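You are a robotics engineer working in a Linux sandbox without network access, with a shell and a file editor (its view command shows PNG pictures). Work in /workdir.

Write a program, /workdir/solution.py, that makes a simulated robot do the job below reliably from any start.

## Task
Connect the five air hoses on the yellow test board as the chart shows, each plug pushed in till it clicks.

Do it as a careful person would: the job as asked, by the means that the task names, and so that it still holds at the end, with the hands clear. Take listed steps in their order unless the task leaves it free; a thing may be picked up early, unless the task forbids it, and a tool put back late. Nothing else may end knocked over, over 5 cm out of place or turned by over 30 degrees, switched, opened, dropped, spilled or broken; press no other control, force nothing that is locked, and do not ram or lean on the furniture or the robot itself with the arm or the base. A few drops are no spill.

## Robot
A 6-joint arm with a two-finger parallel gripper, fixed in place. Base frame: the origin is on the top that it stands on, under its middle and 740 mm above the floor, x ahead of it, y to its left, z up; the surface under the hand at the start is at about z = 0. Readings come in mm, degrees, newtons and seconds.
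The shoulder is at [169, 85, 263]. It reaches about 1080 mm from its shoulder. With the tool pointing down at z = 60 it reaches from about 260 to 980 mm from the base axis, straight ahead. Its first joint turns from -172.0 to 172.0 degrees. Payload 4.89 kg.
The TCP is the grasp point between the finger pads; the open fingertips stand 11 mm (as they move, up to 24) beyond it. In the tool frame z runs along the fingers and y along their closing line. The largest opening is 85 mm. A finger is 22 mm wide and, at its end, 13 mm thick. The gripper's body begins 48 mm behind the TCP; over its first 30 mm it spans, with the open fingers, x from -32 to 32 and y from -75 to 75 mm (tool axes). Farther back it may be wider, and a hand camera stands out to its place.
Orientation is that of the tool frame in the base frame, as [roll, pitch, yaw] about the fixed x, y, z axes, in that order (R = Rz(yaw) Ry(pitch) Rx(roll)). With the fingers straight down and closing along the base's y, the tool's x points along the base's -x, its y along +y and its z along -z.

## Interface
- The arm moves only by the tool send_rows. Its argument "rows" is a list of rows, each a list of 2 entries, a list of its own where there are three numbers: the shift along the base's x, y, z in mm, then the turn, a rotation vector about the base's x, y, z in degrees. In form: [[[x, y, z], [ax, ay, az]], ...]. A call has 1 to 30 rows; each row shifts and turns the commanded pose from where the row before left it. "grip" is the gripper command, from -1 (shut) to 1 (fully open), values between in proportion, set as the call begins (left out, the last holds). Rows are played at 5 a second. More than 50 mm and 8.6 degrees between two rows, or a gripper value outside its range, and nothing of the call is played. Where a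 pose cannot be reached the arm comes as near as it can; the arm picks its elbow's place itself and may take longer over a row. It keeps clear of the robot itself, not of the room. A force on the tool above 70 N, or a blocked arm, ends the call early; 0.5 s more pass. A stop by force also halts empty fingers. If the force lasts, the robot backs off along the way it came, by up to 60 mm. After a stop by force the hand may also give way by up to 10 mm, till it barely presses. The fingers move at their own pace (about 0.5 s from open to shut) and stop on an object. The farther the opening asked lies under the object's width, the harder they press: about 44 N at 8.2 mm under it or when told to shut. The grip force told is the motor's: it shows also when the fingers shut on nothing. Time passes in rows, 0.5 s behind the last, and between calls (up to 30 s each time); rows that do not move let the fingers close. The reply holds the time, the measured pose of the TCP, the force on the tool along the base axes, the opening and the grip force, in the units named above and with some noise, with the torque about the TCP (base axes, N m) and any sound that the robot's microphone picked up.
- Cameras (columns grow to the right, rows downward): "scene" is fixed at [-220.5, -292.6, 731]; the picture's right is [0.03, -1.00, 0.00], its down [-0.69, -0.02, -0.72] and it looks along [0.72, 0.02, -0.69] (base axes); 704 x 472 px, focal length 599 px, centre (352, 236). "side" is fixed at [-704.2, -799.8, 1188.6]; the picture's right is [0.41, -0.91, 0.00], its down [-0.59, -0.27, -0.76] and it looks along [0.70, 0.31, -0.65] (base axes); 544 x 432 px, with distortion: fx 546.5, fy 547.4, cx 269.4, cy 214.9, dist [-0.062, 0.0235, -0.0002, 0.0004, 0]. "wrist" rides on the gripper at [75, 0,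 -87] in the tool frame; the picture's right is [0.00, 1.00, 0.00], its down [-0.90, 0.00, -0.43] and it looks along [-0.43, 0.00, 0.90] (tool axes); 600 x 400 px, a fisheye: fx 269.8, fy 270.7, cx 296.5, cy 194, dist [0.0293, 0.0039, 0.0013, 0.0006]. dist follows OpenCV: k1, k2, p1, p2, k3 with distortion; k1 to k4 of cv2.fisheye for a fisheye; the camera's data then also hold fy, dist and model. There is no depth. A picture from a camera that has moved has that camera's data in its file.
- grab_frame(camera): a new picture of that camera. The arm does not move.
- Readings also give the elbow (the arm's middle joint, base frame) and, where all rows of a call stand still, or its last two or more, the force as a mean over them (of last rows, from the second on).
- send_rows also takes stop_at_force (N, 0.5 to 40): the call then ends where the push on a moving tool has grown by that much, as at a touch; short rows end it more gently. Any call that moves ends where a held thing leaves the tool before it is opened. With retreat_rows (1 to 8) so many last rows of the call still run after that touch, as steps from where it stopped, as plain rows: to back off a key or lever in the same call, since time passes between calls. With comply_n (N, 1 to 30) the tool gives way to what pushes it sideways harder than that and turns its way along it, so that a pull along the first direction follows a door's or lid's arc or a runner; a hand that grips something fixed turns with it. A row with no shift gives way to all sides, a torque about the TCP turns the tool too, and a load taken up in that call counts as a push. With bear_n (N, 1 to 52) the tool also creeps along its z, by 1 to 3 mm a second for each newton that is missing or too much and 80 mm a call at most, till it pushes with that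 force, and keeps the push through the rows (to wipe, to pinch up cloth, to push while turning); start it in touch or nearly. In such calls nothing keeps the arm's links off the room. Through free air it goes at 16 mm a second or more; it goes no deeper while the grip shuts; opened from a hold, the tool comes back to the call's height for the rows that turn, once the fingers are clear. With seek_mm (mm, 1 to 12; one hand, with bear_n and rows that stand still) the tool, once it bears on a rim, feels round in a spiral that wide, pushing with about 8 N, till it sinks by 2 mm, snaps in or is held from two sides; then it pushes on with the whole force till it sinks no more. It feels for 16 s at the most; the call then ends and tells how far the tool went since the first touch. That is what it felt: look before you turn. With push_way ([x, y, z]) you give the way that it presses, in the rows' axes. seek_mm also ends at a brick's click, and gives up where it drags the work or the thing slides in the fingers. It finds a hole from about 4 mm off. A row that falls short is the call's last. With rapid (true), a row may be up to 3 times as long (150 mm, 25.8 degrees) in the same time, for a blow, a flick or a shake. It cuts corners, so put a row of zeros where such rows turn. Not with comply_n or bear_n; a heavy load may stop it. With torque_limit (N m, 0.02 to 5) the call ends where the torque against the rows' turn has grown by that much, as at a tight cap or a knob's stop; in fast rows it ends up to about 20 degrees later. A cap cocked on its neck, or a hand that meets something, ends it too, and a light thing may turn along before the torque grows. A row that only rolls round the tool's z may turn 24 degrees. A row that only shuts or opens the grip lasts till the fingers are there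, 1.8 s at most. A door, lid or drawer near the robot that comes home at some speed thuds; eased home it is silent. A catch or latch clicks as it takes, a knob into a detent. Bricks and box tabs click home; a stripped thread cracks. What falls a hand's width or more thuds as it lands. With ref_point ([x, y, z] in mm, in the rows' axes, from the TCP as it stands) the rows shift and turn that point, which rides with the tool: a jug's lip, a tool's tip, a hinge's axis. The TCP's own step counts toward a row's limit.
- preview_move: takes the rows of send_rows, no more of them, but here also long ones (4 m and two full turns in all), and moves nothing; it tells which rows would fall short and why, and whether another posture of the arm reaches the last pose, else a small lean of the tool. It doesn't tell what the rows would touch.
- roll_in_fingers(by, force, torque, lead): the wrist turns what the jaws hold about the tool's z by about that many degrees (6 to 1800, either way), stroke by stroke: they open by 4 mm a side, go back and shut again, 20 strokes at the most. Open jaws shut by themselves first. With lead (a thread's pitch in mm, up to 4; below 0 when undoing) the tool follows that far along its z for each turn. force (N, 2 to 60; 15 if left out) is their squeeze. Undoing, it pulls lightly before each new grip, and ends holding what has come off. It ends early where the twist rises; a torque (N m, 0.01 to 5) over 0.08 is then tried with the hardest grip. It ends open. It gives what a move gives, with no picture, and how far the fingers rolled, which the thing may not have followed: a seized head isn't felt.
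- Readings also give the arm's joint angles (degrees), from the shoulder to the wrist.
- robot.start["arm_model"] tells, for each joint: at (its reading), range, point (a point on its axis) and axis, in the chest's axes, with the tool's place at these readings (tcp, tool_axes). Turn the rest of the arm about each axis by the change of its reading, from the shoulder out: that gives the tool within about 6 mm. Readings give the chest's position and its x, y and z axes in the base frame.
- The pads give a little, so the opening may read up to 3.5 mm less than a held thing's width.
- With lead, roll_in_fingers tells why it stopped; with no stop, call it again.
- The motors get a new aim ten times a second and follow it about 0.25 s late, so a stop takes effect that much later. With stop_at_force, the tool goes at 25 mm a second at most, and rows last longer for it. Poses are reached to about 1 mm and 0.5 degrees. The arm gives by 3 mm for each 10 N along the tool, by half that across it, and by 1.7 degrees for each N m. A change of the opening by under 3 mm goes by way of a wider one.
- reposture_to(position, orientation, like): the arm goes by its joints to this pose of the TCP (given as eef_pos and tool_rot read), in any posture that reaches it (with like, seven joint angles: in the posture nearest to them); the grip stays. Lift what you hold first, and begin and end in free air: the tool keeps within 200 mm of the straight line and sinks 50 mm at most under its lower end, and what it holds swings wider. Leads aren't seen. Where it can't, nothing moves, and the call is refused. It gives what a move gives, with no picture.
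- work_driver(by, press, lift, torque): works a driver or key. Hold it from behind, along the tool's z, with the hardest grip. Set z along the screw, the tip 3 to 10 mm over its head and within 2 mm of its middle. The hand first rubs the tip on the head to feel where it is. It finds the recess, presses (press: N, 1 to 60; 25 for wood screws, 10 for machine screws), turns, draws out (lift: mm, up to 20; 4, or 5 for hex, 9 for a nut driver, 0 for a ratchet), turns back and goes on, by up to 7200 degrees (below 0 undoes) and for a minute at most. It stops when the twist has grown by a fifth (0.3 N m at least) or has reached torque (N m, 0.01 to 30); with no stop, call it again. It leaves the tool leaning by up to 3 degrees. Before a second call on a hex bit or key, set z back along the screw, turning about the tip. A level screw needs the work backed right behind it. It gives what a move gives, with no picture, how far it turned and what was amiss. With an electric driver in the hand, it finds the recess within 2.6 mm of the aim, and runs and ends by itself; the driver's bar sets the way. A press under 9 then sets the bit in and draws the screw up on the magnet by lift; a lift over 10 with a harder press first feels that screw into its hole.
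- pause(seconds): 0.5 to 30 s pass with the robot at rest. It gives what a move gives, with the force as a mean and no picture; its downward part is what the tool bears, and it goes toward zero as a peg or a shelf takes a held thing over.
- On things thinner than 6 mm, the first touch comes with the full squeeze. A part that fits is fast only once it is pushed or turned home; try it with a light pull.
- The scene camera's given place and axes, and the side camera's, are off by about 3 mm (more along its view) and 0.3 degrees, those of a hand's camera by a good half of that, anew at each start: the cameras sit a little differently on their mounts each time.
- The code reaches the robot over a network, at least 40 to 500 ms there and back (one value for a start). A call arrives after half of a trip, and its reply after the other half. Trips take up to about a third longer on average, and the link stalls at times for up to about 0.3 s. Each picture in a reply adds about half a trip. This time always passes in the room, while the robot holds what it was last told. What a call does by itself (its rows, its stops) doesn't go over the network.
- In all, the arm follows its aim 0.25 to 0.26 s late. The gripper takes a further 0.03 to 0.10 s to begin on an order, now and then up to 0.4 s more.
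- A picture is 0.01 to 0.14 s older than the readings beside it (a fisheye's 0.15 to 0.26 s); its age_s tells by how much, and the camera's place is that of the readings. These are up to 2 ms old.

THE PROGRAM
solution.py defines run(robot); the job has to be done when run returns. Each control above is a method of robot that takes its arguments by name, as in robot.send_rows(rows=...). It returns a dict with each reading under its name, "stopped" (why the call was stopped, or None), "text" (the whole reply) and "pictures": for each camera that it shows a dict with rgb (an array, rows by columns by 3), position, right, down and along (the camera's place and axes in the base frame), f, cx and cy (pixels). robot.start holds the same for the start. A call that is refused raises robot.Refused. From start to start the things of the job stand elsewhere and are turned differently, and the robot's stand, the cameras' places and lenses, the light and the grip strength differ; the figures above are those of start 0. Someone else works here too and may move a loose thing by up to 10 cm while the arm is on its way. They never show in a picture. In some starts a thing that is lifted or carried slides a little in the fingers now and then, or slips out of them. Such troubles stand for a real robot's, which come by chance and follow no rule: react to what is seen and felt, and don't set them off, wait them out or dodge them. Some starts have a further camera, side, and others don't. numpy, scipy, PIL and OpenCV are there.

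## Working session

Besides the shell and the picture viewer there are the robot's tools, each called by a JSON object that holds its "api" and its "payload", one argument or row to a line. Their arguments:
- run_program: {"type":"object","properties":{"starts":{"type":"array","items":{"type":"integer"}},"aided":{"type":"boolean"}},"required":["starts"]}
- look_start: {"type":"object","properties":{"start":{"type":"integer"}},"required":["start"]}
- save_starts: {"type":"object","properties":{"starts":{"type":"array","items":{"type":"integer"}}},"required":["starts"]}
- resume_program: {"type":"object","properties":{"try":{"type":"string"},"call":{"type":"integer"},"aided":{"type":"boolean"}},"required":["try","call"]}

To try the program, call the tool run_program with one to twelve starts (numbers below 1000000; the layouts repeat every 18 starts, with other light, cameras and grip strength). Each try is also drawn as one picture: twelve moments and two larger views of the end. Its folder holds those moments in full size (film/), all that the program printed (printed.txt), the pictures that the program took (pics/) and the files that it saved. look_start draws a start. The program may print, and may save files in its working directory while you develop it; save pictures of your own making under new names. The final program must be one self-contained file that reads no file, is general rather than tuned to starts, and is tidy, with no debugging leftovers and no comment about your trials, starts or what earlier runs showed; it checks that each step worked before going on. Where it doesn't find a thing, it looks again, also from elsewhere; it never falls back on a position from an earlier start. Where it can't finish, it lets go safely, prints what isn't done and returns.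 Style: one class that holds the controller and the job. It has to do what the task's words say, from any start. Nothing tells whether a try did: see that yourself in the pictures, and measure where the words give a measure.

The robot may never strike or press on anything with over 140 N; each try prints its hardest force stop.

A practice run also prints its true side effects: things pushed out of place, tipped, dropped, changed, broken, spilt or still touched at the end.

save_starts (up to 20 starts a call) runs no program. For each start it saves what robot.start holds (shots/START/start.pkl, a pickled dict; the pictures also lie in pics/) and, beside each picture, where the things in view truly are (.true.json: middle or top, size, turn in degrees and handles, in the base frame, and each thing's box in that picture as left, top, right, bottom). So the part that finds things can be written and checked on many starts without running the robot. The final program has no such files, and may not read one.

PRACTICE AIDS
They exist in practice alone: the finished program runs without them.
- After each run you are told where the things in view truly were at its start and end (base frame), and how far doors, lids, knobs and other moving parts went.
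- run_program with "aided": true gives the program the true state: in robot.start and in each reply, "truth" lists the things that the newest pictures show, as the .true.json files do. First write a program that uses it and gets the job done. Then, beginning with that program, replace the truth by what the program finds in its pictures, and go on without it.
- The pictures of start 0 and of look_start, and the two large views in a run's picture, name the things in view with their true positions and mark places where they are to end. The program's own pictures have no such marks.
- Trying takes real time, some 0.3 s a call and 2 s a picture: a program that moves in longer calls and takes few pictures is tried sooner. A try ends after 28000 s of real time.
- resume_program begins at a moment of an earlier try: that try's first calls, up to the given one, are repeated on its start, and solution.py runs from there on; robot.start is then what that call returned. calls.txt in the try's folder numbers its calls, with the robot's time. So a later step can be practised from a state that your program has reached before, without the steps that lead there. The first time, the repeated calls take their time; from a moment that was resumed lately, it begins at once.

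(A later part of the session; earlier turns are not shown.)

```bash
cd /workdir/dev; sed -n 254,460p p4_job.py
```

```text
                           (swings / 15) ** 2 + np.abs(nods) / 8))
        return stages

    def landing_stages(self, plan):
        """With the held hose's free end on the table: stand the plug up, turn the short way, and come over a socket."""
        start = hanging_place(landing_spot(plan.socket, plan.bearing), plan.facing, 245.0)
        goal = SOCKETS[plan.socket] + 70 * UP
        swings, nods, sides, rises = spread(range(-60, 166, 15), (0, -15, -30), (0, 50, -50, 100, -100), (0, -25, 35))
        azimuths = plan.bearing + 180 + np.copysign(1, wrap(plan.azimuth - plan.bearing - 180)) * swings
        stages = []
        for t in (0.2, 0.4, 0.6, 0.8, 1.0):
            strays = (1 - t) * np.outer(sides, heading(plan.facing + 90)) + np.outer(rises, UP) * (t < 1)
            costs = ((1 - t) * (azimuths - plan.facing) / 25) ** 2 + crowding(azimuths, plan.bearing)
            costs += np.abs(nods) / 15 + np.linalg.norm(strays, axis=1) / 30
            dips = np.interp(t, (0, 0.4), (HANG_DIP, 90)) + nods
            stages.append((start + t * (goal - start) + strays, azimuths, dips, costs))
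        stances = self.stances(self.hold, plan.socket, plan.bearing)
        stances.costs += ((stances.azimuths - plan.azimuth) / 15) ** 2
        return stages + [self.socket_stage(plan.socket, stances)]

    @staticmethod
    def socket_stage(socket, stances):
        return SOCKETS[socket] + (TIP + 18) * UP, stances.azimuths, 90.0, stances.costs

    def round_stages(self, anchor, goal, last_dip):
        """Swing the held plug round the front of its hose's seated end, to over a place."""
        centre, axis = self.held_plug()
        bearings = [wrap(azimuth_of(place - anchor) + 90) - 90 for place in (centre, goal)]
        radii = [np.linalg.norm((place - anchor)[:2]) for place in (centre, goal)]
        dips = dip_of(axis), last_dip
        swings, nods, bulges, heights = spread(range(-60, 171, 10), (0, -15, -30), (0, -40, 30), (0, 45, -20))
        swings *= np.sign(anchor[0] - max(centre, goal, key=lambda place: place[1])[0]) or 1
        stages = []
        for t in np.linspace(0, 1, 10)[1:-1]:
            bearing = np.interp(t, (0, 1), bearings)
            radius = np.minimum(np.interp(t, (0, 1), radii) + bulges * np.sin(np.pi * t), 265)
            centres = anchor * (1, 1, 0) + np.outer(radius, heading(bearing)) + np.outer(125 + heights, UP)
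            costs = (swings / 90) ** 2 + np.abs(nods) / 15 + np.abs(bulges) / 40 + np.abs(heights) / 30
            stages.append((centres, bearing + swings, np.interp(t, (0, 0.8), dips) + nods,
                           costs + crowding(bearing + swings, bearing + 180)))
        return stages

    def hangs_over_edge(self, colour):
        """Whether the scene camera shows a hose of this colour across the table's front edge."""
        picture = self.robot.grab_frame(camera="scene")["pictures"]["scene"]
        view = placed_view(make_view(picture), self.origin, self.axes, np.zeros(6))
        strip = level_grid((-450, 450), (self.table_edge + 12, self.table_edge + 25), HOSE_RADIUS, 2.0)
        thin = cv2.morphologyEx(sample(view, hue_map(view, HUES[colour]), strip), cv2.MORPH_TOPHAT, np.ones((1, 21)))
        return bool((thin.max(1) > 0.6).all())

    def clutter_cost(self, lane):
        """How ill the held hose would lie in a lane: on other hoses and plugs, above all those that come first."""
        cost = 0.0
        for colour, line in self.lines.items():
            gaps = cdist(lane[:, :2], line[:, :2])
            near = ramp(35 - gaps.min(1), 0, 25)
            cover = 5 * near.mean() + 3 * near.max() + np.maximum(50 - gaps[:, [0, -1]].min(0), 0).sum() / 7
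            cost += cover * (1 + (colour in COMES_AFTER[self.hold.colour])) + 6 * near[-6:].mean()
        return cost

    def lay_down(self):
        """Lay the held hose along the board where it is least in the way of the other hoses."""
        lanes = []
        for x, y, facing in product(range(-140, 261, 50), np.arange(-95.0, self.table_edge + 115, -12.0),
                                    (180, 170, 190, 20)):
            lane = np.array([x, y, 4.0]) + np.linspace(-185, 185, 75)[:, None] * heading(facing)
            spot, end = lane[0] - TRAIL * heading(facing), lane[-1]
            if min(spot[1] - 60, end[1]) < self.table_edge + 60 or max(spot[1], end[1]) > -80 or end[0] > 300:
                continue
            poses = held_pose(self.hold, np.array([hanging_place(spot, facing, 300.0), end + 16 * UP]), facing,
                              np.array([HANG_DIP, 0.0]))
            cost = self.pose_costs(*poses, tips=2.0)[0].sum() + self.edge_risk(end) - spot[1] / 40
            if cost < np.inf:
                lanes.append((cost + self.clutter_cost(lane), spot, facing))
        laid, least_y = 0, self.table_edge
        for cost, spot, facing in sorted(lanes, key=lambda lane: lane[0])[:60:3]:
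            if spot[1] < least_y:
                continue
            self.note("lane", cost, spot, facing)
            swings = np.array([0.0, 10, -10, 20, -20])
            way = self.steer(self.hanging_stages(spot, facing, (305.0,)) + [
                (spot + reach * heading(facing) + height * UP, facing + swings, dip, np.abs(swings) / 10)
                for reach, height, dip in TRAILING_PATH])
            if way:
                self.hold.far_end = spot
                self.carry(way)
                laid += 1
                if laid == 3 or not self.hangs_over_edge(self.hold.colour):
                    break
                self.note("MISHAP0", "over the edge")
                least_y = min(spot[1] + 50, -110)
        if not laid:
            raise RuntimeError("no room to lay the hose down")
        self.release()

    # Plugging in

    def stances(self, hold, socket, trailing=None):
        """The sides from which the hand may push a plug into a socket, with their costs and wrist rolls."""
        azimuths = np.arange(130.0, 411.0, 5.0)
        positions, rotations = socket_pose(hold, socket, azimuths, TIP - SEATED)
        costs, joints = self.pose_costs(positions, rotations, tips=-5.0, body=4.0, opening=2 * BODY_HALF[1])
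        costs += self.pose_costs(positions + 40 * UP, rotations, tips=3.0)[0] / 2
        costs += self.pose_costs(positions - BACK_OFF * rotations[:, :, 2], rotations, tips=3.0)[0] / 2
        costs += np.abs(azimuths - 270) / 40 + (0 if trailing is None else crowding(azimuths, trailing))
        return SimpleNamespace(azimuths=azimuths, costs=costs, rolls=joints[:, 5], free_roll=120.0)

    def first_sequel(self, colour, views):
        """For each slant, the cost of the best way to connect a loose hose, which may turn freely as it hangs."""
        choices = self.landing_choices(colour, views)
        return {slant: SimpleNamespace(rolls=0.0, free_roll=360.0, costs=min(
            self.plan_landings(usual_hold(slant, 2.0), choices)[0].cost, 220) / 2) for slant in SLANTS}

    def second_sequel(self, first, second):
        trailing = azimuth_of(SOCKETS[first] - SOCKETS[second])
        return {slant: self.stances(usual_hold(slant), second, trailing) for slant in SLANTS}

    def waiting_costs(self, first, second):
        """For bearings round a hose's first socket: the cost of taking its other plug from there to the second."""
        sequel = self.second_sequel(first, second)
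        costs = [self.grasp_choices(landing_spot(first, bearing) + 18 * UP, bearing, 42.0, sequel)[0].min()
                 for bearing in BEARINGS]
        return np.minimum(costs, 120)

    def spot_cost(self, colour, spot, views):
        """How ill a free plug rests in a spot: among other hoses, near the table's edge or near the board."""
        around = level_grid((-36, 37), (-36, 37), 4, 3) + spot
        exposed = 1 + 6 * ramp(self.table_edge + 75 - around[..., 1], 0, 40)
        clutter = sum((presence(views, other, around) * exposed).mean() for other in PLAN if other != colour)
        return 20 * clutter + self.edge_risk(spot) + max(self.table_edge + 50 - spot[1], 0, (spot[1] + 140) / 6)

    def resting_costs(self, colour, views):
        """For bearings round a hose's seated end: the cost of leaving its free plug there."""
        first, second = self.sockets_of(colour)
        with self.ignoring(colour):
            waiting = gaussian_filter1d(self.waiting_costs(first, second), 1.2)
        return waiting + [self.spot_cost(colour, spot, views) for spot in landing_spot(first, BEARINGS)]

    def landing_choices(self, colour, views):
        """First sockets for a hose, bearings on which to set its free plug down, and the cost of where that ends up."""
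        choices = []
        for first, second in (PLAN[colour], PLAN[colour][::-1]):
            waiting = self.waiting_costs(first, second)
            after_sweep = minimum_filter1d(gaussian_filter1d(waiting, 1.2), 11) + 35
            waiting = gaussian_filter1d(np.minimum(waiting, after_sweep), 1.3)
            waiting += [self.spot_cost(colour, spot, views) for spot in landing_spot(first, BEARINGS)]
            waiting += 8 * ramp(np.abs(twist_of(first, second, BEARINGS, 270)), MOST_TWIST, MOST_TWIST + 60)
            for bearing in np.arange(195.0, 346.0, 10.0):
                spot = landing_spot(first, bearing)
                if self.table_edge + 50 < spot[1] < -95:
                    cost = self.spot_cost(colour, spot, views)
                    cost += 40 * sum(socket == first and abs(old - bearing) < 25 for socket, old in self.botched)
                    choices.append((first, bearing, cost, waiting))
        return choices

    def plan_landings(self, hold, choices):
        """For each of these choices, how best to face and push in a plug that is held so; the best plan first."""
        plans, swings = [], np.arange(-60.0, 61.0, 15.0)
        for socket, bearing, cost, waiting in choices:
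            stances, facings = self.stances(hold, socket, bearing), bearing + 180 + swings
            places = hanging_place(landing_spot(socket, bearing), facings, 280.0)
            hangs, joints = self.pose_costs(*held_pose(hold, places, facings, HANG_DIP))
            turns = wrap(stances.azimuths - bearing - 180)
            costs = cost + (hangs + (swings / 15) ** 2)[:, None] + stances.costs + turning_cost(turns)
            costs += np.maximum(np.abs(stances.rolls - joints[:, 5:]) - stances.free_roll, 0)
            rests = drifted(socket, bearing, turns)
            costs += np.interp(rests, BEARINGS, waiting).mean(1)
            swing, stance = np.unravel_index(costs.argmin(), costs.shape)
            plans.append(SimpleNamespace(cost=costs.min(), socket=socket, bearing=bearing, facing=facings[swing],
                                         rest=rests[stance].mean(), azimuth=stances.azimuths[stance]))
        return sorted(plans, key=lambda plan: plan.cost)

    def depth_in(self, socket):
        return SOCKETS[socket][2] + TIP - self.held_plug()[0][2]

    def feel_tip(self, socket, azimuth):
        """Touch the socket's outside with the plug's tip: how much farther toward the hand it is than thought."""
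        position, rotation = socket_pose(self.hold, socket, azimuth, 4.0)
        for side in (1, -1):
            out = side * heading(azimuth)
            start = position + 20 * out
            if self.pose_costs([start], [rotation], tips=1.0, body=4.0, opening=self.opening)[0][0] < np.inf:
                self.move([(start + 14 * UP, rotation), (start, rotation)], 5.0, settle=3)
                touched = self.follow([(position - 3 * out, rotation)], 0.6, stop_at_force=2.0)
                gap = (self.pose[0] - position) @ out
                self.move([(self.pose[0] + 2 * out + rise * UP, rotation) for rise in (0, 14)], 5.0, settle=0)
                self.note("feel", side, bool(touched), side * (TOUCH_GAP - gap))
                return np.clip(side * (TOUCH_GAP - gap), -11, 11)
        return 0.0

    def aim_tip(self, socket, azimuth, extra_lean):
        """Correct the hold by touch; most of the tip's offset comes from the plug's turning in the fingers.

        Tells whether the tip was about where it was thought to be.
        """
        offset = self.feel_tip(socket, azimuth)
        lean = 0.6 * np.degrees(offset / TIP_LEVER) + extra_lean
        for part in (1.0, 0.6, 0.3, 0.0):
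            hold = corrected_hold(self.hold, offset, part * lean)
            position, rotation = socket_pose(hold, socket, azimuth, TIP - SEATED)
            places = position - np.outer((0, 25, BACK_OFF), rotation[:, 2])
            if self.pose_costs(places, [rotation] * 3, tips=-6.0, body=3.0, opening=self.opening)[0].max() < np.inf:
                break
        self.note("lean", lean, part, hold.slant)
        self.hold = hold
        return abs(offset) < 7
```

```bash
cd /workdir/dev; sed -n 460,652p p4_job.py
```

```text
    def rock_in(self, socket, azimuth):
        """Bear on a plug that has stuck half-way in, and rock it round its tip as far as there is room."""
        position, rotation = self.pose
        pivot = SOCKETS[socket] - 4 * UP
        sizes, phases = np.minimum(np.arange(1, 15) / 4, 1)[:, None], np.radians(45.0 * np.arange(14))[:, None]
        tilts = sizes * (5 * np.cos(phases) * heading(azimuth + 90) + 3 * np.sin(phases) * heading(azimuth))
        turns = Rotation.from_rotvec(tilts, degrees=True).as_matrix()
        room = self.pose_costs(pivot + turns @ (position - pivot), turns @ rotation, tips=-6.0, body=4.0,
                               opening=self.opening)[0] < np.inf
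        steps = np.diff(np.pad(tilts * room[:, None], ((1, 2), (0, 0))), axis=0) @ self.axes.T
        self.send([[[0, 0, 0], step.tolist()] for step in steps], bear_n=18, comply_n=2, push_way=[0, 0, -1],
                  ref_point=(self.axes @ (pivot - position)).tolist())
        self.note("MISHAP0", "rock", socket, int(room.sum()), self.depth_in(socket), self.heard.split(), str(self.reading["stopped"])[:50])

    def press_home(self, socket):
        """Push the held plug on down to its stop, firmly enough for one that rubs in its socket."""
        position, rotation = self.pose
        stopped = self.follow([(position - (25 - self.depth_in(socket)) * UP, rotation)], 1.2, stop_at_force=28.0)
        self.note("press", bool(stopped), self.depth_in(socket), self.reading["force"], self.heard.split())
        for _ in range(4):
            if self.reading["force"][2] > 6:
                self.follow([(self.pose[0] + TOOL_GIVE * self.reading["force"][2] * UP, self.pose[1])], 3.0)
                self.note("eased", self.depth_in(socket), self.reading["force"])

    def push_in(self, socket):
        """Push the held plug into the socket under it till it clicks, and let go of it."""
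        azimuth = azimuth_of(self.pose[1][:, 0])
        for extra_lean in (0, -5, 10, -5):
            self.check_hold(0.2 if extra_lean else -1.0)
            if not self.aim_tip(socket, azimuth, extra_lean) and not self.aim_tip(socket, azimuth, 0):
                raise RuntimeError(f"the {self.hold.colour} plug has turned in the fingers")
            self.move([socket_pose(self.hold, socket, azimuth, depth) for depth in (-10.0, -5.0)], 5.0, 3.0, settle=2)
            self.listen()
            stopped = self.follow([socket_pose(self.hold, socket, azimuth, 7.0)], 1.5, stop_at_force=4.0)
            self.note("push", bool(stopped), self.depth_in(socket), (self.held_plug()[0] - SOCKETS[socket])[:2], self.reading["force"], self.heard.split())
            if stopped and self.depth_in(socket) < 6.5:
                self.rest(5, bear_n=16, seek_mm=3, push_way=[0, 0, -1])
                self.note("seek", str(self.reading["stopped"])[17:50], self.depth_in(socket), (self.held_plug()[0] - SOCKETS[socket])[:2], self.heard.split())
            for _ in range(2):
                if "snap" not in self.heard and self.depth_in(socket) > 3:
                    self.rock_in(socket, azimuth)
            if self.depth_in(socket) > 3:
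                self.press_home(socket)
            if "snap" in self.heard:
                self.seated[socket] = self.hold.colour
                self.expect_bow(self.hold.colour)
                return self.release()
            self.note("MISHAP0", "no click", socket)
            self.move([(self.pose[0] + 22 * UP, self.pose[1])], 5.0)
            self.move([socket_pose(self.hold, socket, azimuth, -18.0)], 5.0, settle=2)
        raise RuntimeError(f"the plug did not click into {socket}")

    def listen(self):
        """Begin to listen afresh; a plug that was heard to pop out calls for a check of all."""
        self.doubt |= "pop" in self.heard
        if set(self.heard.split()) - {"snap"}: self.note("MISHAP0", "heard", self.heard.split())
        self.heard = ""

    # The job

    def seated_ends(self, colour):
        return [socket for socket in PLAN[colour] if socket in self.seated]

    def sockets_of(self, colour):
        """The two sockets of a hose, one that has its plug coming first."""
        return sorted(PLAN[colour], key=lambda socket: socket not in self.seated)

    def plug_first(self, views):
        """Carry the held hose to one of its sockets, set the free end down in front, and push the held plug in."""
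        colour = self.hold.colour
        plans = self.plan_landings(self.hold, self.landing_choices(colour, views))
        for limit, plan in product((90.0, np.inf), [plan for plan in plans if plan.cost < 220][:8]):
            spot = landing_spot(plan.socket, plan.bearing)
            self.note("landing", plan.cost, plan.socket, plan.bearing, plan.rest - plan.bearing)
            way = self.steer(self.hanging_stages(spot, plan.facing, (300.0, 245.0)) + self.landing_stages(plan), limit)
            if way:
                self.hold.far_end = spot
                self.carry(way)
                self.film()
                self.expect_free_end(colour, plan.socket, plan.rest)
                self.planned[colour] = (plan.socket, plan.bearing)
                return self.push_in(plan.socket)
        self.note("MISHAP0", "regrasp", [round(p.cost) for p in plans[:3]])
        self.shifted.append(colour)
        self.lay_down()

    def expect_free_end(self, colour, socket, bearing):
        self.landings[colour] = bearing
        self.bows[colour] = hose_bow(socket, landing_spot(socket, bearing) + 18 * UP, heading(bearing, 42))[:-3]

    def expect_bow(self, colour):
        """Set the bow of a hose that isn't held by which of its ends are seated."""
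        first, second = self.sockets_of(colour)
        if second in self.seated:
            self.bows[colour] = hose_bow(first, SOCKETS[second] + SEATED * UP, -UP)
        elif first in self.seated:
            self.expect_free_end(colour, first, self.landings[colour])
        else:
            self.bows.pop(colour, None)

    def urgency(self, colour):
        """A hose that ends at the limit of the arm's reach should come early, while there is most room."""
        far_socket = self.origin + self.axes @ SOCKETS[PLAN[colour][1]]
        return max(np.linalg.norm((far_socket - self.arm.pivot)[:2]) - 770, 0) / 4

    def choose_move(self, grasps, crossings):
        """Think through the order of the loose hoses. Gives the first grasp, and whether that hose only goes aside."""
        edge = self.table_edge
        slipping = {colour for colour, line in self.lines.items() if (line[:, 1] < edge - 10).sum() > 6}
        across = {colour for colour, line in self.lines.items() if (line[:, 1] > BOARD_PARTS[0, 0, 1] + 22).sum() > 11}
        harms = [[(c.upper, drag_harm(self.lines[c.upper], c.place, grasp.plug.far_end, edge)) for c in crossings
                  if c.lower == grasp.plug.colour] for grasp in grasps]

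        def after_grasp(colour, aside, moved, waiting):
            moved |= {colour}
            if aside:
                return 25 + 25 * self.shifted.count(colour) + 60 * bool(slipping - moved) + rest(moved, waiting)
            if waiting & set(COMES_AFTER[colour]):
                return np.inf
            risk = 60 * bool((slipping | across) - moved)
            return risk - self.urgency(colour) + 0.85 * rest(moved, waiting - {colour})

        def moves(moved, waiting):
            for grasp, harm in zip(grasps, harms):
                colour, bare = grasp.plug.colour, grasp.plug.bare
                if colour not in moved:
                    cost = grasp.costs_without(moved).min() + sum(part for upper, part in harm if upper not in moved)
                    for aside in (True,) if bare else (False, True):
                        yield cost + 30 * bare + after_grasp(colour, aside, moved, waiting), grasp, aside

        @cache
        def rest(moved, waiting):
            blind = [(8 if colour in moved else 150) + after_grasp(colour, False, moved, waiting) for colour in waiting]
            return min(blind + [move[0] for move in moves(moved, waiting)], default=0.0)

        awaited = frozenset(colour for colour in PLAN if not self.seated_ends(colour) and self.unseen[colour] < 6)
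        cost, grasp, aside = min(moves(frozenset(), awaited), key=lambda move: move[0], default=(np.inf, None, False))
        self.note("moves", slipping or "", across or "", *[f"{g.plug.colour[0]}{'~' * g.plug.bare}{g.centre[0]:.0f}{'a' * a}={c:.0f}" for c, g, a in sorted(moves(frozenset(), awaited), key=lambda move: move[0])[:6]], *[f"{c.upper[0]}>{c.lower[0]}" for c in crossings])
        if cost == np.inf:
            raise RuntimeError("no hose can be taken")
        return grasp, aside

    def find_loose_hoses(self):
        """Look for the loose hoses, also from elsewhere if one doesn't show. Gives their plugs and the views."""
        loose = [colour for colour in PLAN if not self.seated_ends(colour)]
        views = self.survey()
        hoses = {colour: find_hose(views, colour, self.table_edge) for colour in loose}
        missing = [colour for colour in loose if not hoses[colour][0]]
        if missing:
            self.note("MISHAP0", "missing", missing)
            views += self.attempt(lambda: self.survey(wide=True)) or []
            hoses.update({colour: find_hose(views, colour, self.table_edge) for colour in missing})
        self.lines = {colour: line for colour, (plugs, line) in hoses.items() if plugs}
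        for colour in loose:
            self.unseen[colour] = 0 if colour in self.lines else self.unseen[colour] + 1
        return [plug for plugs, _ in hoses.values() for plug in plugs], views

    def begin_hose(self):
        """Connect one end of the next hose, or first move a hose that is in the way of that."""
        plugs, views = self.find_loose_hoses()
        grasps = [self.plan_grasp(plug, views, {}) for plug in plugs]
        for colour, line in self.lines.items():
            if all(grasp.cost > 40 for grasp in grasps if grasp.plug.colour == colour):
                grasps += [self.plan_grasp(stretch, views, {}) for stretch in bare_stretches(colour, line)]
        self.note("grasps", *[f"{g.plug.colour}{g.centre.round().astype(int).tolist()}={g.cost:.0f}{''.join(c[0] for c in g.touches)}" for g in grasps if not g.plug.bare])
        grasp, aside = self.choose_move(grasps, find_crossings(views, self.lines))
        plug, colour = grasp.plug, grasp.plug.colour
        self.note("CHOSE", colour, "aside" if aside else "", "bare" if plug.bare else "")
        del self.lines[colour]
        if plug.bare:
            self.pinch(grasp)
        elif not self.take(colour, plug.centre, plug.angles[0], {} if aside else self.first_sequel(colour, views)):
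            self.refused.append(plug.centre)
            raise RuntimeError(f"the {colour} plug could not be made out or reached")
        self.hold.far_end = plug.far_end
        if aside:
            self.shifted.append(colour)
            self.lay_down()
        else:
            self.plug_first(views)

    def look_round(self, colour, socket, bearing):
        """Look where a free plug would rest on a bearing from a socket: the places that might be it, and the view."""
        spot = landing_spot(socket, bearing)
        self.look_at(spot, [back * heading(bearing) + height * UP for height in (320, 370) for back in (0, -60, -120)],
                     bearing + np.array([0, 20, -20, 45, -45, 90, -90]))
        view = self.look()
        self.keep("landed", views=[view], colour=colour)
        mouths = np.array(list(SOCKETS.values())) - view.position
        places = [view.position + ray * (view.position[2] - 18) / -ray[2] for ray in body_rays(view, colour)
                  if np.linalg.norm(np.cross(mouths, ray), axis=1).min() > 14]
        return [place for place in places if 200 < np.linalg.norm((place - SOCKETS[socket])[:2]) < 330
```

```bash
cd /workdir/dev; cat p1_head.py
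```

```text
"""Connect the five air hoses on the yellow test board as the air plan chart shows.

Lengths are in mm, angles in degrees. Once the board is found, all places are in its frame: the origin lies
on the table under valve 3, x runs toward the lift cylinder, y toward the chart and z up.
"""
from contextlib import contextmanager
from functools import cache
from itertools import combinations, product
from types import SimpleNamespace

import cv2
import numpy as np
from scipy.ndimage import gaussian_filter1d, median_filter, minimum_filter1d
from scipy.optimize import least_squares
from scipy.spatial.distance import cdist
from scipy.spatial.transform import Rotation

UP = np.array([0.0, 0.0, 1.0])
MOST_STEPS, MOST_SETBACKS = 80, 20

# The chart: which hose joins which valve to which port.
PLAN = {
    "yellow": ("valve 3", "VACUUM"),
    "green": ("valve 1", "SWING A"),
    "orange": ("valve 2", "SWING B"),
    "red": ("valve 4", "LIFT UP"),
    "blue": ("valve 5", "LIFT DOWN"),
}
# A connected hose is in the hand's way at the sockets of these others, so they come first.
COMES_AFTER = {"yellow": (), "green": ("yellow",), "orange": ("yellow", "green"), "red": (), "blue": ("red",)}
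HUES = {"red": (-16, 11), "orange": (12, 30), "yellow": (33, 72), "green": (100, 170), "blue": (204, 230)}

# The board: the mouths of its sockets, and its solid parts as lowest and highest corners.
SOCKETS = {name: np.array(place, float) for name, place in {
    "valve 1": (-80, 0, 52), "valve 2": (-40, 0, 52), "valve 3": (0, 0, 52), "valve 4": (40, 0, 52),
    "valve 5": (80, 0, 52), "SWING A": (-285, 59, 58), "SWING B": (-235, 59, 58), "VACUUM": (-150, 69, 48),
    "LIFT UP": (170, 59, 58), "LIFT DOWN": (275, 59, 58)}.items()}
BOARD_PARTS = np.array([
    [(-330, -47, 0), (330, 103, 6)], [(-110, -41, 0), (110, 49, 14)], [(-96, -38, 0), (96, 48, 44)],
    [(-310, 22, 0), (-210, 88, 50)], [(-210, 45, 0), (-190, 65, 38)], [(-174, 31, 0), (-126, 91, 40)],
    [(-126, 60, 0), (-88, 78, 32)], [(146, 24, 0), (299, 88, 50)], [(299, 50, 0), (330, 62, 34)]], float)
# The robot's own plate and the mast on it, in the base frame.
ROBOT_PLATE = np.array([(-120, -208, 0), (153, 140, 101)], float)
ROBOT_MAST, MAST_RADIUS = np.array([-80.0, -168.0]), 40.0

# A plug, along its axis from the middle of its square body toward the tip.
BODY_HALF = np.array([10.0, 7.0, 7.0])
TIP, TAIL = 23.0, -20.0
# How high over its socket's mouth a seated plug has the middle of its body, and that of its metal collar.
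SEATED, COLLAR = 11.0, 26.7
# The tip's end, and how far from a socket's axis it is when it touches the socket's outside.
TIP_LEVER, TOUCH_GAP = 21.0, 10.8
HOSE_RADIUS, HOSE_LENGTH = 3.2, 340.0
# The free end of a hose hangs so far behind a plug that dips so much, and rests so far from a seated plug.
HANG_REACH, HANG_DIP, LANDING_REACH = 160.0, 48.0, 265.0
# Seen from that plug it lies on one of these bearings, and drifts by one of these parts of the plug's turn.
BEARINGS, DRIFTS = np.arange(153.0, 394.0, 6.0), np.array([0.1, 0.3, 0.5, 0.7])
# A connected hose with more twist than this may buckle, and lie over the sockets next to its own.
MOST_TWIST = 215.0
# To lay a hose down, its plug follows this path (reach, height, dip), which keeps the free end trailing.
TRAIL = 60.0
TRAILING_PATH = ((220, 255, 38), (305, 195, 28), (370, 130, 18), (410, 70, 9), (430, 16, 0))

# The hand: the reach of the fingertips, the opening for a pick, and balls (x, y, z, radius) round its body.
FINGER_REACH, FINGER_HALF_WIDTH, FINGER_THICK = 24.3, 11.0, 13.0
PICK_OPENING, BACK_OFF, TOOL_GIVE = 26.0, 55.0, 0.2
SLANTS, PINCH_SLANTS = (42.0, 49.0, 35.0, 56.0), (80.0, 90.0, 68.0)
HAND_BALLS = np.array([
    (0, 27, -28, 17), (0, -27, -28, 17), (0, 61, -42, 16), (0, -61, -42, 16), (0, 58, -68, 18), (0, -58, -68, 18),
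    (0, 25, -65, 24), (0, -25, -65, 24), (0, 0, -75, 32), (0, 0, -105, 39), (0, 0, -135, 40), (0, 0, -165, 41),
    (0, 0, -200, 45), (0, 0, -242, 52), (0, 0, -270, 48), (85, 0, -100, 20), (55, 0, -114, 10),
    (-40, 0, -100, 25)], float)


def unit(v):
    return v / np.maximum(np.linalg.norm(v, axis=-1, keepdims=True), 1e-9)


def heading(azimuth, dip=0.0):
    """The unit vector at this azimuth that dips so far below the level."""
    a, d = np.radians(azimuth), np.radians(dip)
    return np.stack(np.broadcast_arrays(np.cos(a) * np.cos(d), np.sin(a) * np.cos(d), -np.sin(d)), -1)


def azimuth_of(v):
    return np.degrees(np.arctan2(v[..., 1], v[..., 0]))


def dip_of(v):
    return np.degrees(np.arctan2(-v[2], np.hypot(v[0], v[1])))


def wrap(angle):
    return (angle + 180.0) % 360.0 - 180.0


def turn(axis, angle):
    return Rotation.from_rotvec(np.asarray(axis, float) * angle, degrees=True).as_matrix()


def tool_axes(azimuth, tilt):
    """Tool axes as columns: the camera on the side of the azimuth, the fingers swung toward it by the tilt."""
    x, z = heading(azimuth, -tilt), heading(azimuth, 90.0 - tilt)
    return np.stack([x, np.cross(z, x), z], -1)


def box_distance(points, box):
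    """Signed distance of points from an upright box."""
    x, y, z = (np.maximum(box[0][..., i] - points[..., i], points[..., i] - box[1][..., i]) for i in range(3))
    outside = np.sqrt(np.maximum(x, 0) ** 2 + np.maximum(y, 0) ** 2 + np.maximum(z, 0) ** 2)
    return outside + np.minimum(np.maximum(np.maximum(x, y), z), 0)


def ramp(value, low, high):
    return np.clip((value - low) / (high - low), 0, 1)


def spread(*options):
    """All combinations of some options, one array for each."""
    return np.array(list(product(*options)), float).T


def finger_lead(slant, lift):
    """How far past a plug's middle slanting fingers may end, so that they won't meet the rim of its socket."""
    return np.minimum(7.5 - (2.7 - lift) * np.tan(np.radians(np.minimum(slant, max(SLANTS)))), 5)


def usual_hold(slant, lift=-2.0):
    """How a plug sits in fingers that slant so much against it, and end so far above its axis."""
    axis, back = heading(0, slant - 90), heading(0, slant)
    return SimpleNamespace(place=FINGER_REACH * UP - finger_lead(slant, lift) * axis - lift * back, slant=slant)


def corrected_hold(hold, offset, lean):
    """The hold of an upright plug whose tip stands farther toward the hand, and which leans so much that way."""
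    shift = (offset - TIP_LEVER * np.sin(np.radians(lean))) * tool_axes(0, -hold.slant)[0]
    return SimpleNamespace(**{**vars(hold), "place": hold.place + shift, "slant": hold.slant + lean})


def held_pose(hold, centre, azimuth, dip):
    """The tool pose that has a held plug at this place, dipping so far, the camera toward the azimuth."""
    rotation = tool_axes(azimuth, 90 - hold.slant - dip)
    return centre - rotation @ hold.place, rotation


def socket_pose(hold, socket, azimuth, depth):
    """The tool pose that has a held plug upright, its tip so deep in a socket."""
    return held_pose(hold, SOCKETS[socket] + (TIP - depth) * UP, azimuth, 90.0)


def hanging_place(spot, facing, height):
    """Where to hold a plug so that the other end of its hose hangs over a spot."""
    return spot * (1, 1, 0) + HANG_REACH * heading(facing) + np.multiply.outer(height, UP)


def landing_spot(socket, bearing):
    return SOCKETS[socket] * (1, 1, 0) + LANDING_REACH * heading(bearing)


def bearing_of(socket, place):
    return wrap(azimuth_of(place - SOCKETS[socket]) - 270) + 270


def drifted(socket, bearing, turns):
    """The bearings to which a free plug may slide as the other is turned over a socket, till the board stops it."""
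    angle = np.degrees(np.arcsin((SOCKETS[socket][1] - BOARD_PARTS[0, 0, 1] + 10) / LANDING_REACH))
    stops = np.array([180 + angle, 360 - angle])
    at_board = np.abs(landing_spot(socket, stops)[:, 0]) < BOARD_PARTS[0, 1, 0]
    return np.clip(bearing + np.multiply.outer(turns, DRIFTS), *np.where(at_board, stops, (175, 365)))


def twist_of(first, second, bearing, azimuth):
    """The twist in a hose whose free plug is taken up on a bearing and pushed into its socket from an azimuth."""
    return bearing + wrap(azimuth - 270) + 270 - 2 * bearing_of(first, SOCKETS[second])


def crowding(azimuth, trailing):
    """The cost of having the hand on the side to which the held hose trails."""
    return np.maximum(85 - np.abs(wrap(azimuth - trailing)), 0) ** 2 / 200


def turning_cost(angle):
    """The cost of turning a plug so far that it drags the free end of its hose along."""
    return np.maximum(np.abs(angle) - 60, 0) ** 2 / 300


def hose_bow(socket, plug, axis):
    """Points along a hose that rises from a socket and bows over to a plug with this middle and axis."""
    start, end = SOCKETS[socket] + (SEATED - TAIL) * UP, plug + TAIL * axis
    t = np.linspace(0, 1, 24)[:, None]
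    for handle in range(40, 260, 5):
        curve = ((1 - t) ** 3 * start + 3 * t * (1 - t) ** 2 * (start + handle * UP)
                 + 3 * t * t * (1 - t) * (end - handle * axis) + t ** 3 * end)
        if np.linalg.norm(np.diff(curve, axis=0), axis=1).sum() >= HOSE_LENGTH:
            break
    return curve


def hose_curtain(bow):
    """Points in and under a bow, where the hand could hook it, and how far the hose may stray from each."""
    top = bow[1::2]
    points = np.concatenate([top - drop * UP for drop in (0, 35, 70)])
    stray = np.tile(0.15 * np.maximum(top[:, 2] - 90, 0), 3)
    wanted = (points[:, 2] > 85) | (np.arange(len(points)) < len(top))
    return points[wanted], stray[wanted]


def finger_points(opening, step=8.0):
    """Points in the outer ends of both fingers, in the tool frame."""
    def span(start, end):
        return np.linspace(start, end, 1 + int(np.ceil(abs(end - start) / step)))

    return np.array([(x, side * y, z) for side in (-1, 1) for y in span(opening / 2, opening / 2 + FINGER_THICK)
                     for x in span(-FINGER_HALF_WIDTH, FINGER_HALF_WIDTH) for z in span(FINGER_REACH, 1.0)])


def balanced(rgb, balance):
    """Take a colour cast out of a picture; overexposed values have none."""
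    return np.ascontiguousarray(rgb * (balance - (balance - 1) * ramp(rgb, 0.7, 1)), np.float32)


def make_view(picture, balance=1.0):
    """A picture, with its colours balanced, and its camera in the base frame."""
    u, _, v = np.linalg.svd(np.array([picture["right"], picture["down"], picture["along"]], float))
    return SimpleNamespace(
        rgb=balanced(picture["rgb"] / 255, balance),
        position=np.array(picture["position"], float), axes=u @ v,
        focal=np.array([picture["f"], picture.get("fy", picture["f"])], float),
        centre=np.array([picture["cx"], picture["cy"]], float), fisheye=picture.get("model") == "fisheye",
        dist=np.array(picture.get("dist", [0.0] * 5), float), colours={},
        free=np.ones(picture["rgb"].shape[:2], np.float32))


def placed_view(view, origin, axes, mount):
    """The view in another frame, with the camera's mounting error (shift and turn) taken out."""
    position = view.position + mount[:3] @ view.axes
    return SimpleNamespace(**{**vars(view), "position": (position - origin) @ axes,
                              "axes": turn(mount[3:], 1.0) @ view.axes @ axes})


def project(view, points):
    q = (np.asarray(points, float) - view.position) @ view.axes.T
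    k = view.dist
    if view.fisheye:
        r = np.maximum(np.hypot(q[..., 0], q[..., 1]), 1e-9)
        angle = np.arctan2(r, q[..., 2])
        s = angle * angle
        gain = angle * (1 + s * (k[0] + s * (k[1] + s * (k[2] + s * k[3])))) / r
    else:
        depth = np.maximum(q[..., 2], 1e-3)
        s = np.minimum((q[..., 0] ** 2 + q[..., 1] ** 2) / depth ** 2, 1.0)
        gain = (1 + s * (k[0] + s * (k[1] + s * k[4]))) / depth
    return q[..., :2] * gain[..., None] * view.focal + view.centre


def sight_line(view, points):
    return unit(np.asarray(points, float) - view.position)


def sample(view, image, points):
    """The values of an image of this view where the points appear; 0 outside it."""
    uv = np.clip(project(view, points), -9999, 9999).astype(np.float32)
    flat = uv.reshape(-1, 2)
    grid = np.concatenate([flat, np.zeros((-len(flat) % 1024, 2), np.float32)]).reshape(-1, 1024, 2)
    values = cv2.remap(image, grid, None, cv2.INTER_LINEAR)
    return values.reshape(-1, *image.shape[2:])[:len(flat)].reshape(uv.shape[:-1] + image.shape[2:])


def level_grid(x_range, y_range, z, step):
    x, y = np.meshgrid(np.arange(*x_range, step), np.arange(*y_range, step))
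    return np.stack([x, y, np.full(x.shape, float(z))], -1)


def hue_map(view, hues, pale=0.25, full=0.45):
    """For each pixel, from 0 to 1, how clearly it has a hue in this range. Glare makes warm hues yellower."""
    if "hsv" not in view.colours:
        hue, saturation, value = cv2.split(cv2.cvtColor(view.rgb, cv2.COLOR_RGB2HSV))
        glare = np.maximum(view.rgb.min(2) - 0.25, 0) * ramp(value, 0.75, 0.97)
        view.colours["hsv"] = hue - 40 * glare * (hue < 90), saturation, value
    hue, saturation, value = view.colours["hsv"]
    inside = (hues[1] - hues[0]) / 2 - np.abs(wrap(hue - (hues[0] + hues[1]) / 2))
    return (ramp(inside, -2, 2) * ramp(saturation, pale, full) * ramp(value, 0.08, 0.2)).astype(np.float32)


def spot_kernel(core, ring, step):
    """A filter that gives the mean over a disc less the mean over a ring round it."""
    half = int(np.ceil(ring[1] / step))
    r = np.hypot(*np.meshgrid(*[np.arange(-half, half + 1) * step] * 2))
    disc, band = ramp(core - r, -step, step), ramp(np.minimum(r - ring[0], ring[1] - r), -step, step)
    return (disc / disc.sum() - band / band.sum()).astype(np.float32)


def find_yellow_board(views, ruled_out):
    """The rough middle and direction (either way round) of the board, and how well it showed."""
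    step = 10.0
    grid = level_grid((-1300, 1300), (-1300, 1300), 5, step)
    possible = np.hypot(grid[..., 0], grid[..., 1]) < 880
    for place in ruled_out:
        possible &= np.linalg.norm(grid - place, axis=-1) > 150
    yellow = sum(sample(view, cv2.blur(hue_map(view, (32, 64)) * view.free, (3, 3)), grid) for view in views)
    x, y = np.meshgrid(*[np.arange(-40, 41) * step] * 2)
    half = (BOARD_PARTS[0, 1] - BOARD_PARTS[0, 0]) / 2
    best = (0.0, None, None)
    for yaw in range(0, 180, 3):
        c, s, _ = heading(yaw)
        out = np.maximum(np.abs(x * c + y * s) - half[0], np.abs(y * c - x * s) - half[1])
        kernel = ((out < 0) * 1.0 - (out >= 0) * (out < 40) * 0.5) / (out < 0).sum()
        score = cv2.filter2D(yellow, -1, kernel.astype(np.float32)) * possible
        peak = np.unravel_index(score.argmax(), score.shape)
        if score[peak] > best[0]:
            best = (float(score[peak]), grid[peak] * (1, 1, 0), float(yaw))
    return best


def match_board(view, middle, yaw):
    """Slide the board's plate and blocks over the yellow in a view from above: score (up to 1), origin and yaw."""
    step, reach, half = 3.0, 40, 170
    points = level_grid((-356, 357), (-72, 129), BOARD_PARTS[0, 1, 2], 8.0).reshape(-1, 3)
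    for low, high in BOARD_PARTS[1:]:
        points[((points > low) & (points < high))[:, :2].all(1), 2] = high[2]
    bare = box_distance(points - UP, BOARD_PARTS[0]) < 0
    weights = np.where(bare, 1 / bare.sum(), -1 / (~bare).sum())
    yellow, span = cv2.blur(hue_map(view, (32, 64), 0.15, 0.3), (3, 3)), (-half * step, half * step)
    levels = {z: sample(view, yellow, level_grid(span, span, z, step) + middle) for z in set(points[:, 2])}
    best = (0.0, middle, yaw)
    for guess in np.add.outer([yaw, yaw + 180], np.arange(-10, 10.1, 1.0)).ravel():
        cells = np.round(points @ turn(UP, guess).T / step).astype(int) + half
        total = sum(weight * levels[z][row - reach:row + reach + 1, column - reach:column + reach + 1]
                    for (column, row, _), z, weight in zip(cells, points[:, 2], weights))
        row, column = np.unravel_index(total.argmax(), total.shape)
        if total[row, column] > best[0]:
            best = (float(total[row, column]), middle + np.array([column - reach, row - reach, 0]) * step, guess)
    return best


def find_bore(view, mouth, radius):
    """The pixel of the dark bore in the blue ring of a socket that lies within a radius of this place, or None."""
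    step = 0.25
    grid = level_grid((-radius - 6.5, radius + 6.6), (-radius - 6.5, radius + 6.6), 0, step)
    if sample(view, view.free, mouth + grid[::16, ::16]).min() < 0.5:
        return None
    rgb = sample(view, view.rgb, mouth + grid)
    blueness = (rgb[..., 2] - rgb[..., 0]) / (rgb[..., 2] + rgb[..., 0] + 0.08)
    score = cv2.filter2D(blueness, -1, -spot_kernel(3.2, (4.3, 6.0), step))
    score[np.hypot(grid[..., 0], grid[..., 1]) > radius] = 0
    if score.max() < 0.1:
        return None
    weight = np.maximum(score - 0.85 * score.max(), 0)
    return project(view, mouth + (grid * weight[..., None]).sum((0, 1)) / weight.sum())


def fit_sockets(views, origin, yaw):
    """Fix the board and the hand camera's mounting by the bores: origin, yaw, mounting and the misses in pixels."""
    def placed(view, v):
        return placed_view(view, v[:3], turn(UP, v[3]), v[4:])

    def misses(v):
        return np.reshape([project(placed(view, v), mouth) - pixel for view, mouth, pixel in marks], (-1, 2))

    def misfit(v):
        return np.r_[misses(v).ravel() / 0.3, v[2] / 0.5, v[4:7] / (2.0, 2.0, 3.0), v[7:] / 0.2]

    fit = np.r_[origin, yaw, np.zeros(6)]
    for radius, tolerance in ((11.0, 8.0), (8.0, 4.0), (5.0, 2.0), (4.0, 2.0)):
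        marks = [(view, mouth, find_bore(placed(view, fit), mouth, radius)) for view in views
                 for mouth in SOCKETS.values() if np.linalg.norm(placed(view, fit).position - mouth) < 300]
        marks = [mark for mark in marks if mark[2] is not None]
        fit = least_squares(misfit, fit, loss="cauchy", f_scale=tolerance, ftol=1e-5).x
    return fit[:3], fit[3], fit[4:], np.linalg.norm(misses(fit), axis=1)


def free_pixels(view, opening):
    """1 where the hand camera sees past the hand and its lens's rim."""
    rows, columns = np.indices(view.rgb.shape[:2])
    right, down = (columns - view.centre[0]) / view.focal[0], (rows - view.centre[1]) / view.focal[1]
    hand = (down > 0.33) | ((down > 0.06) & (np.abs(right) < 0.11 + 0.0042 * opening + 0.55 * (down - 0.06)))
    return ((np.hypot(right, down) < 1.08) & ~hand).astype(np.float32)
```

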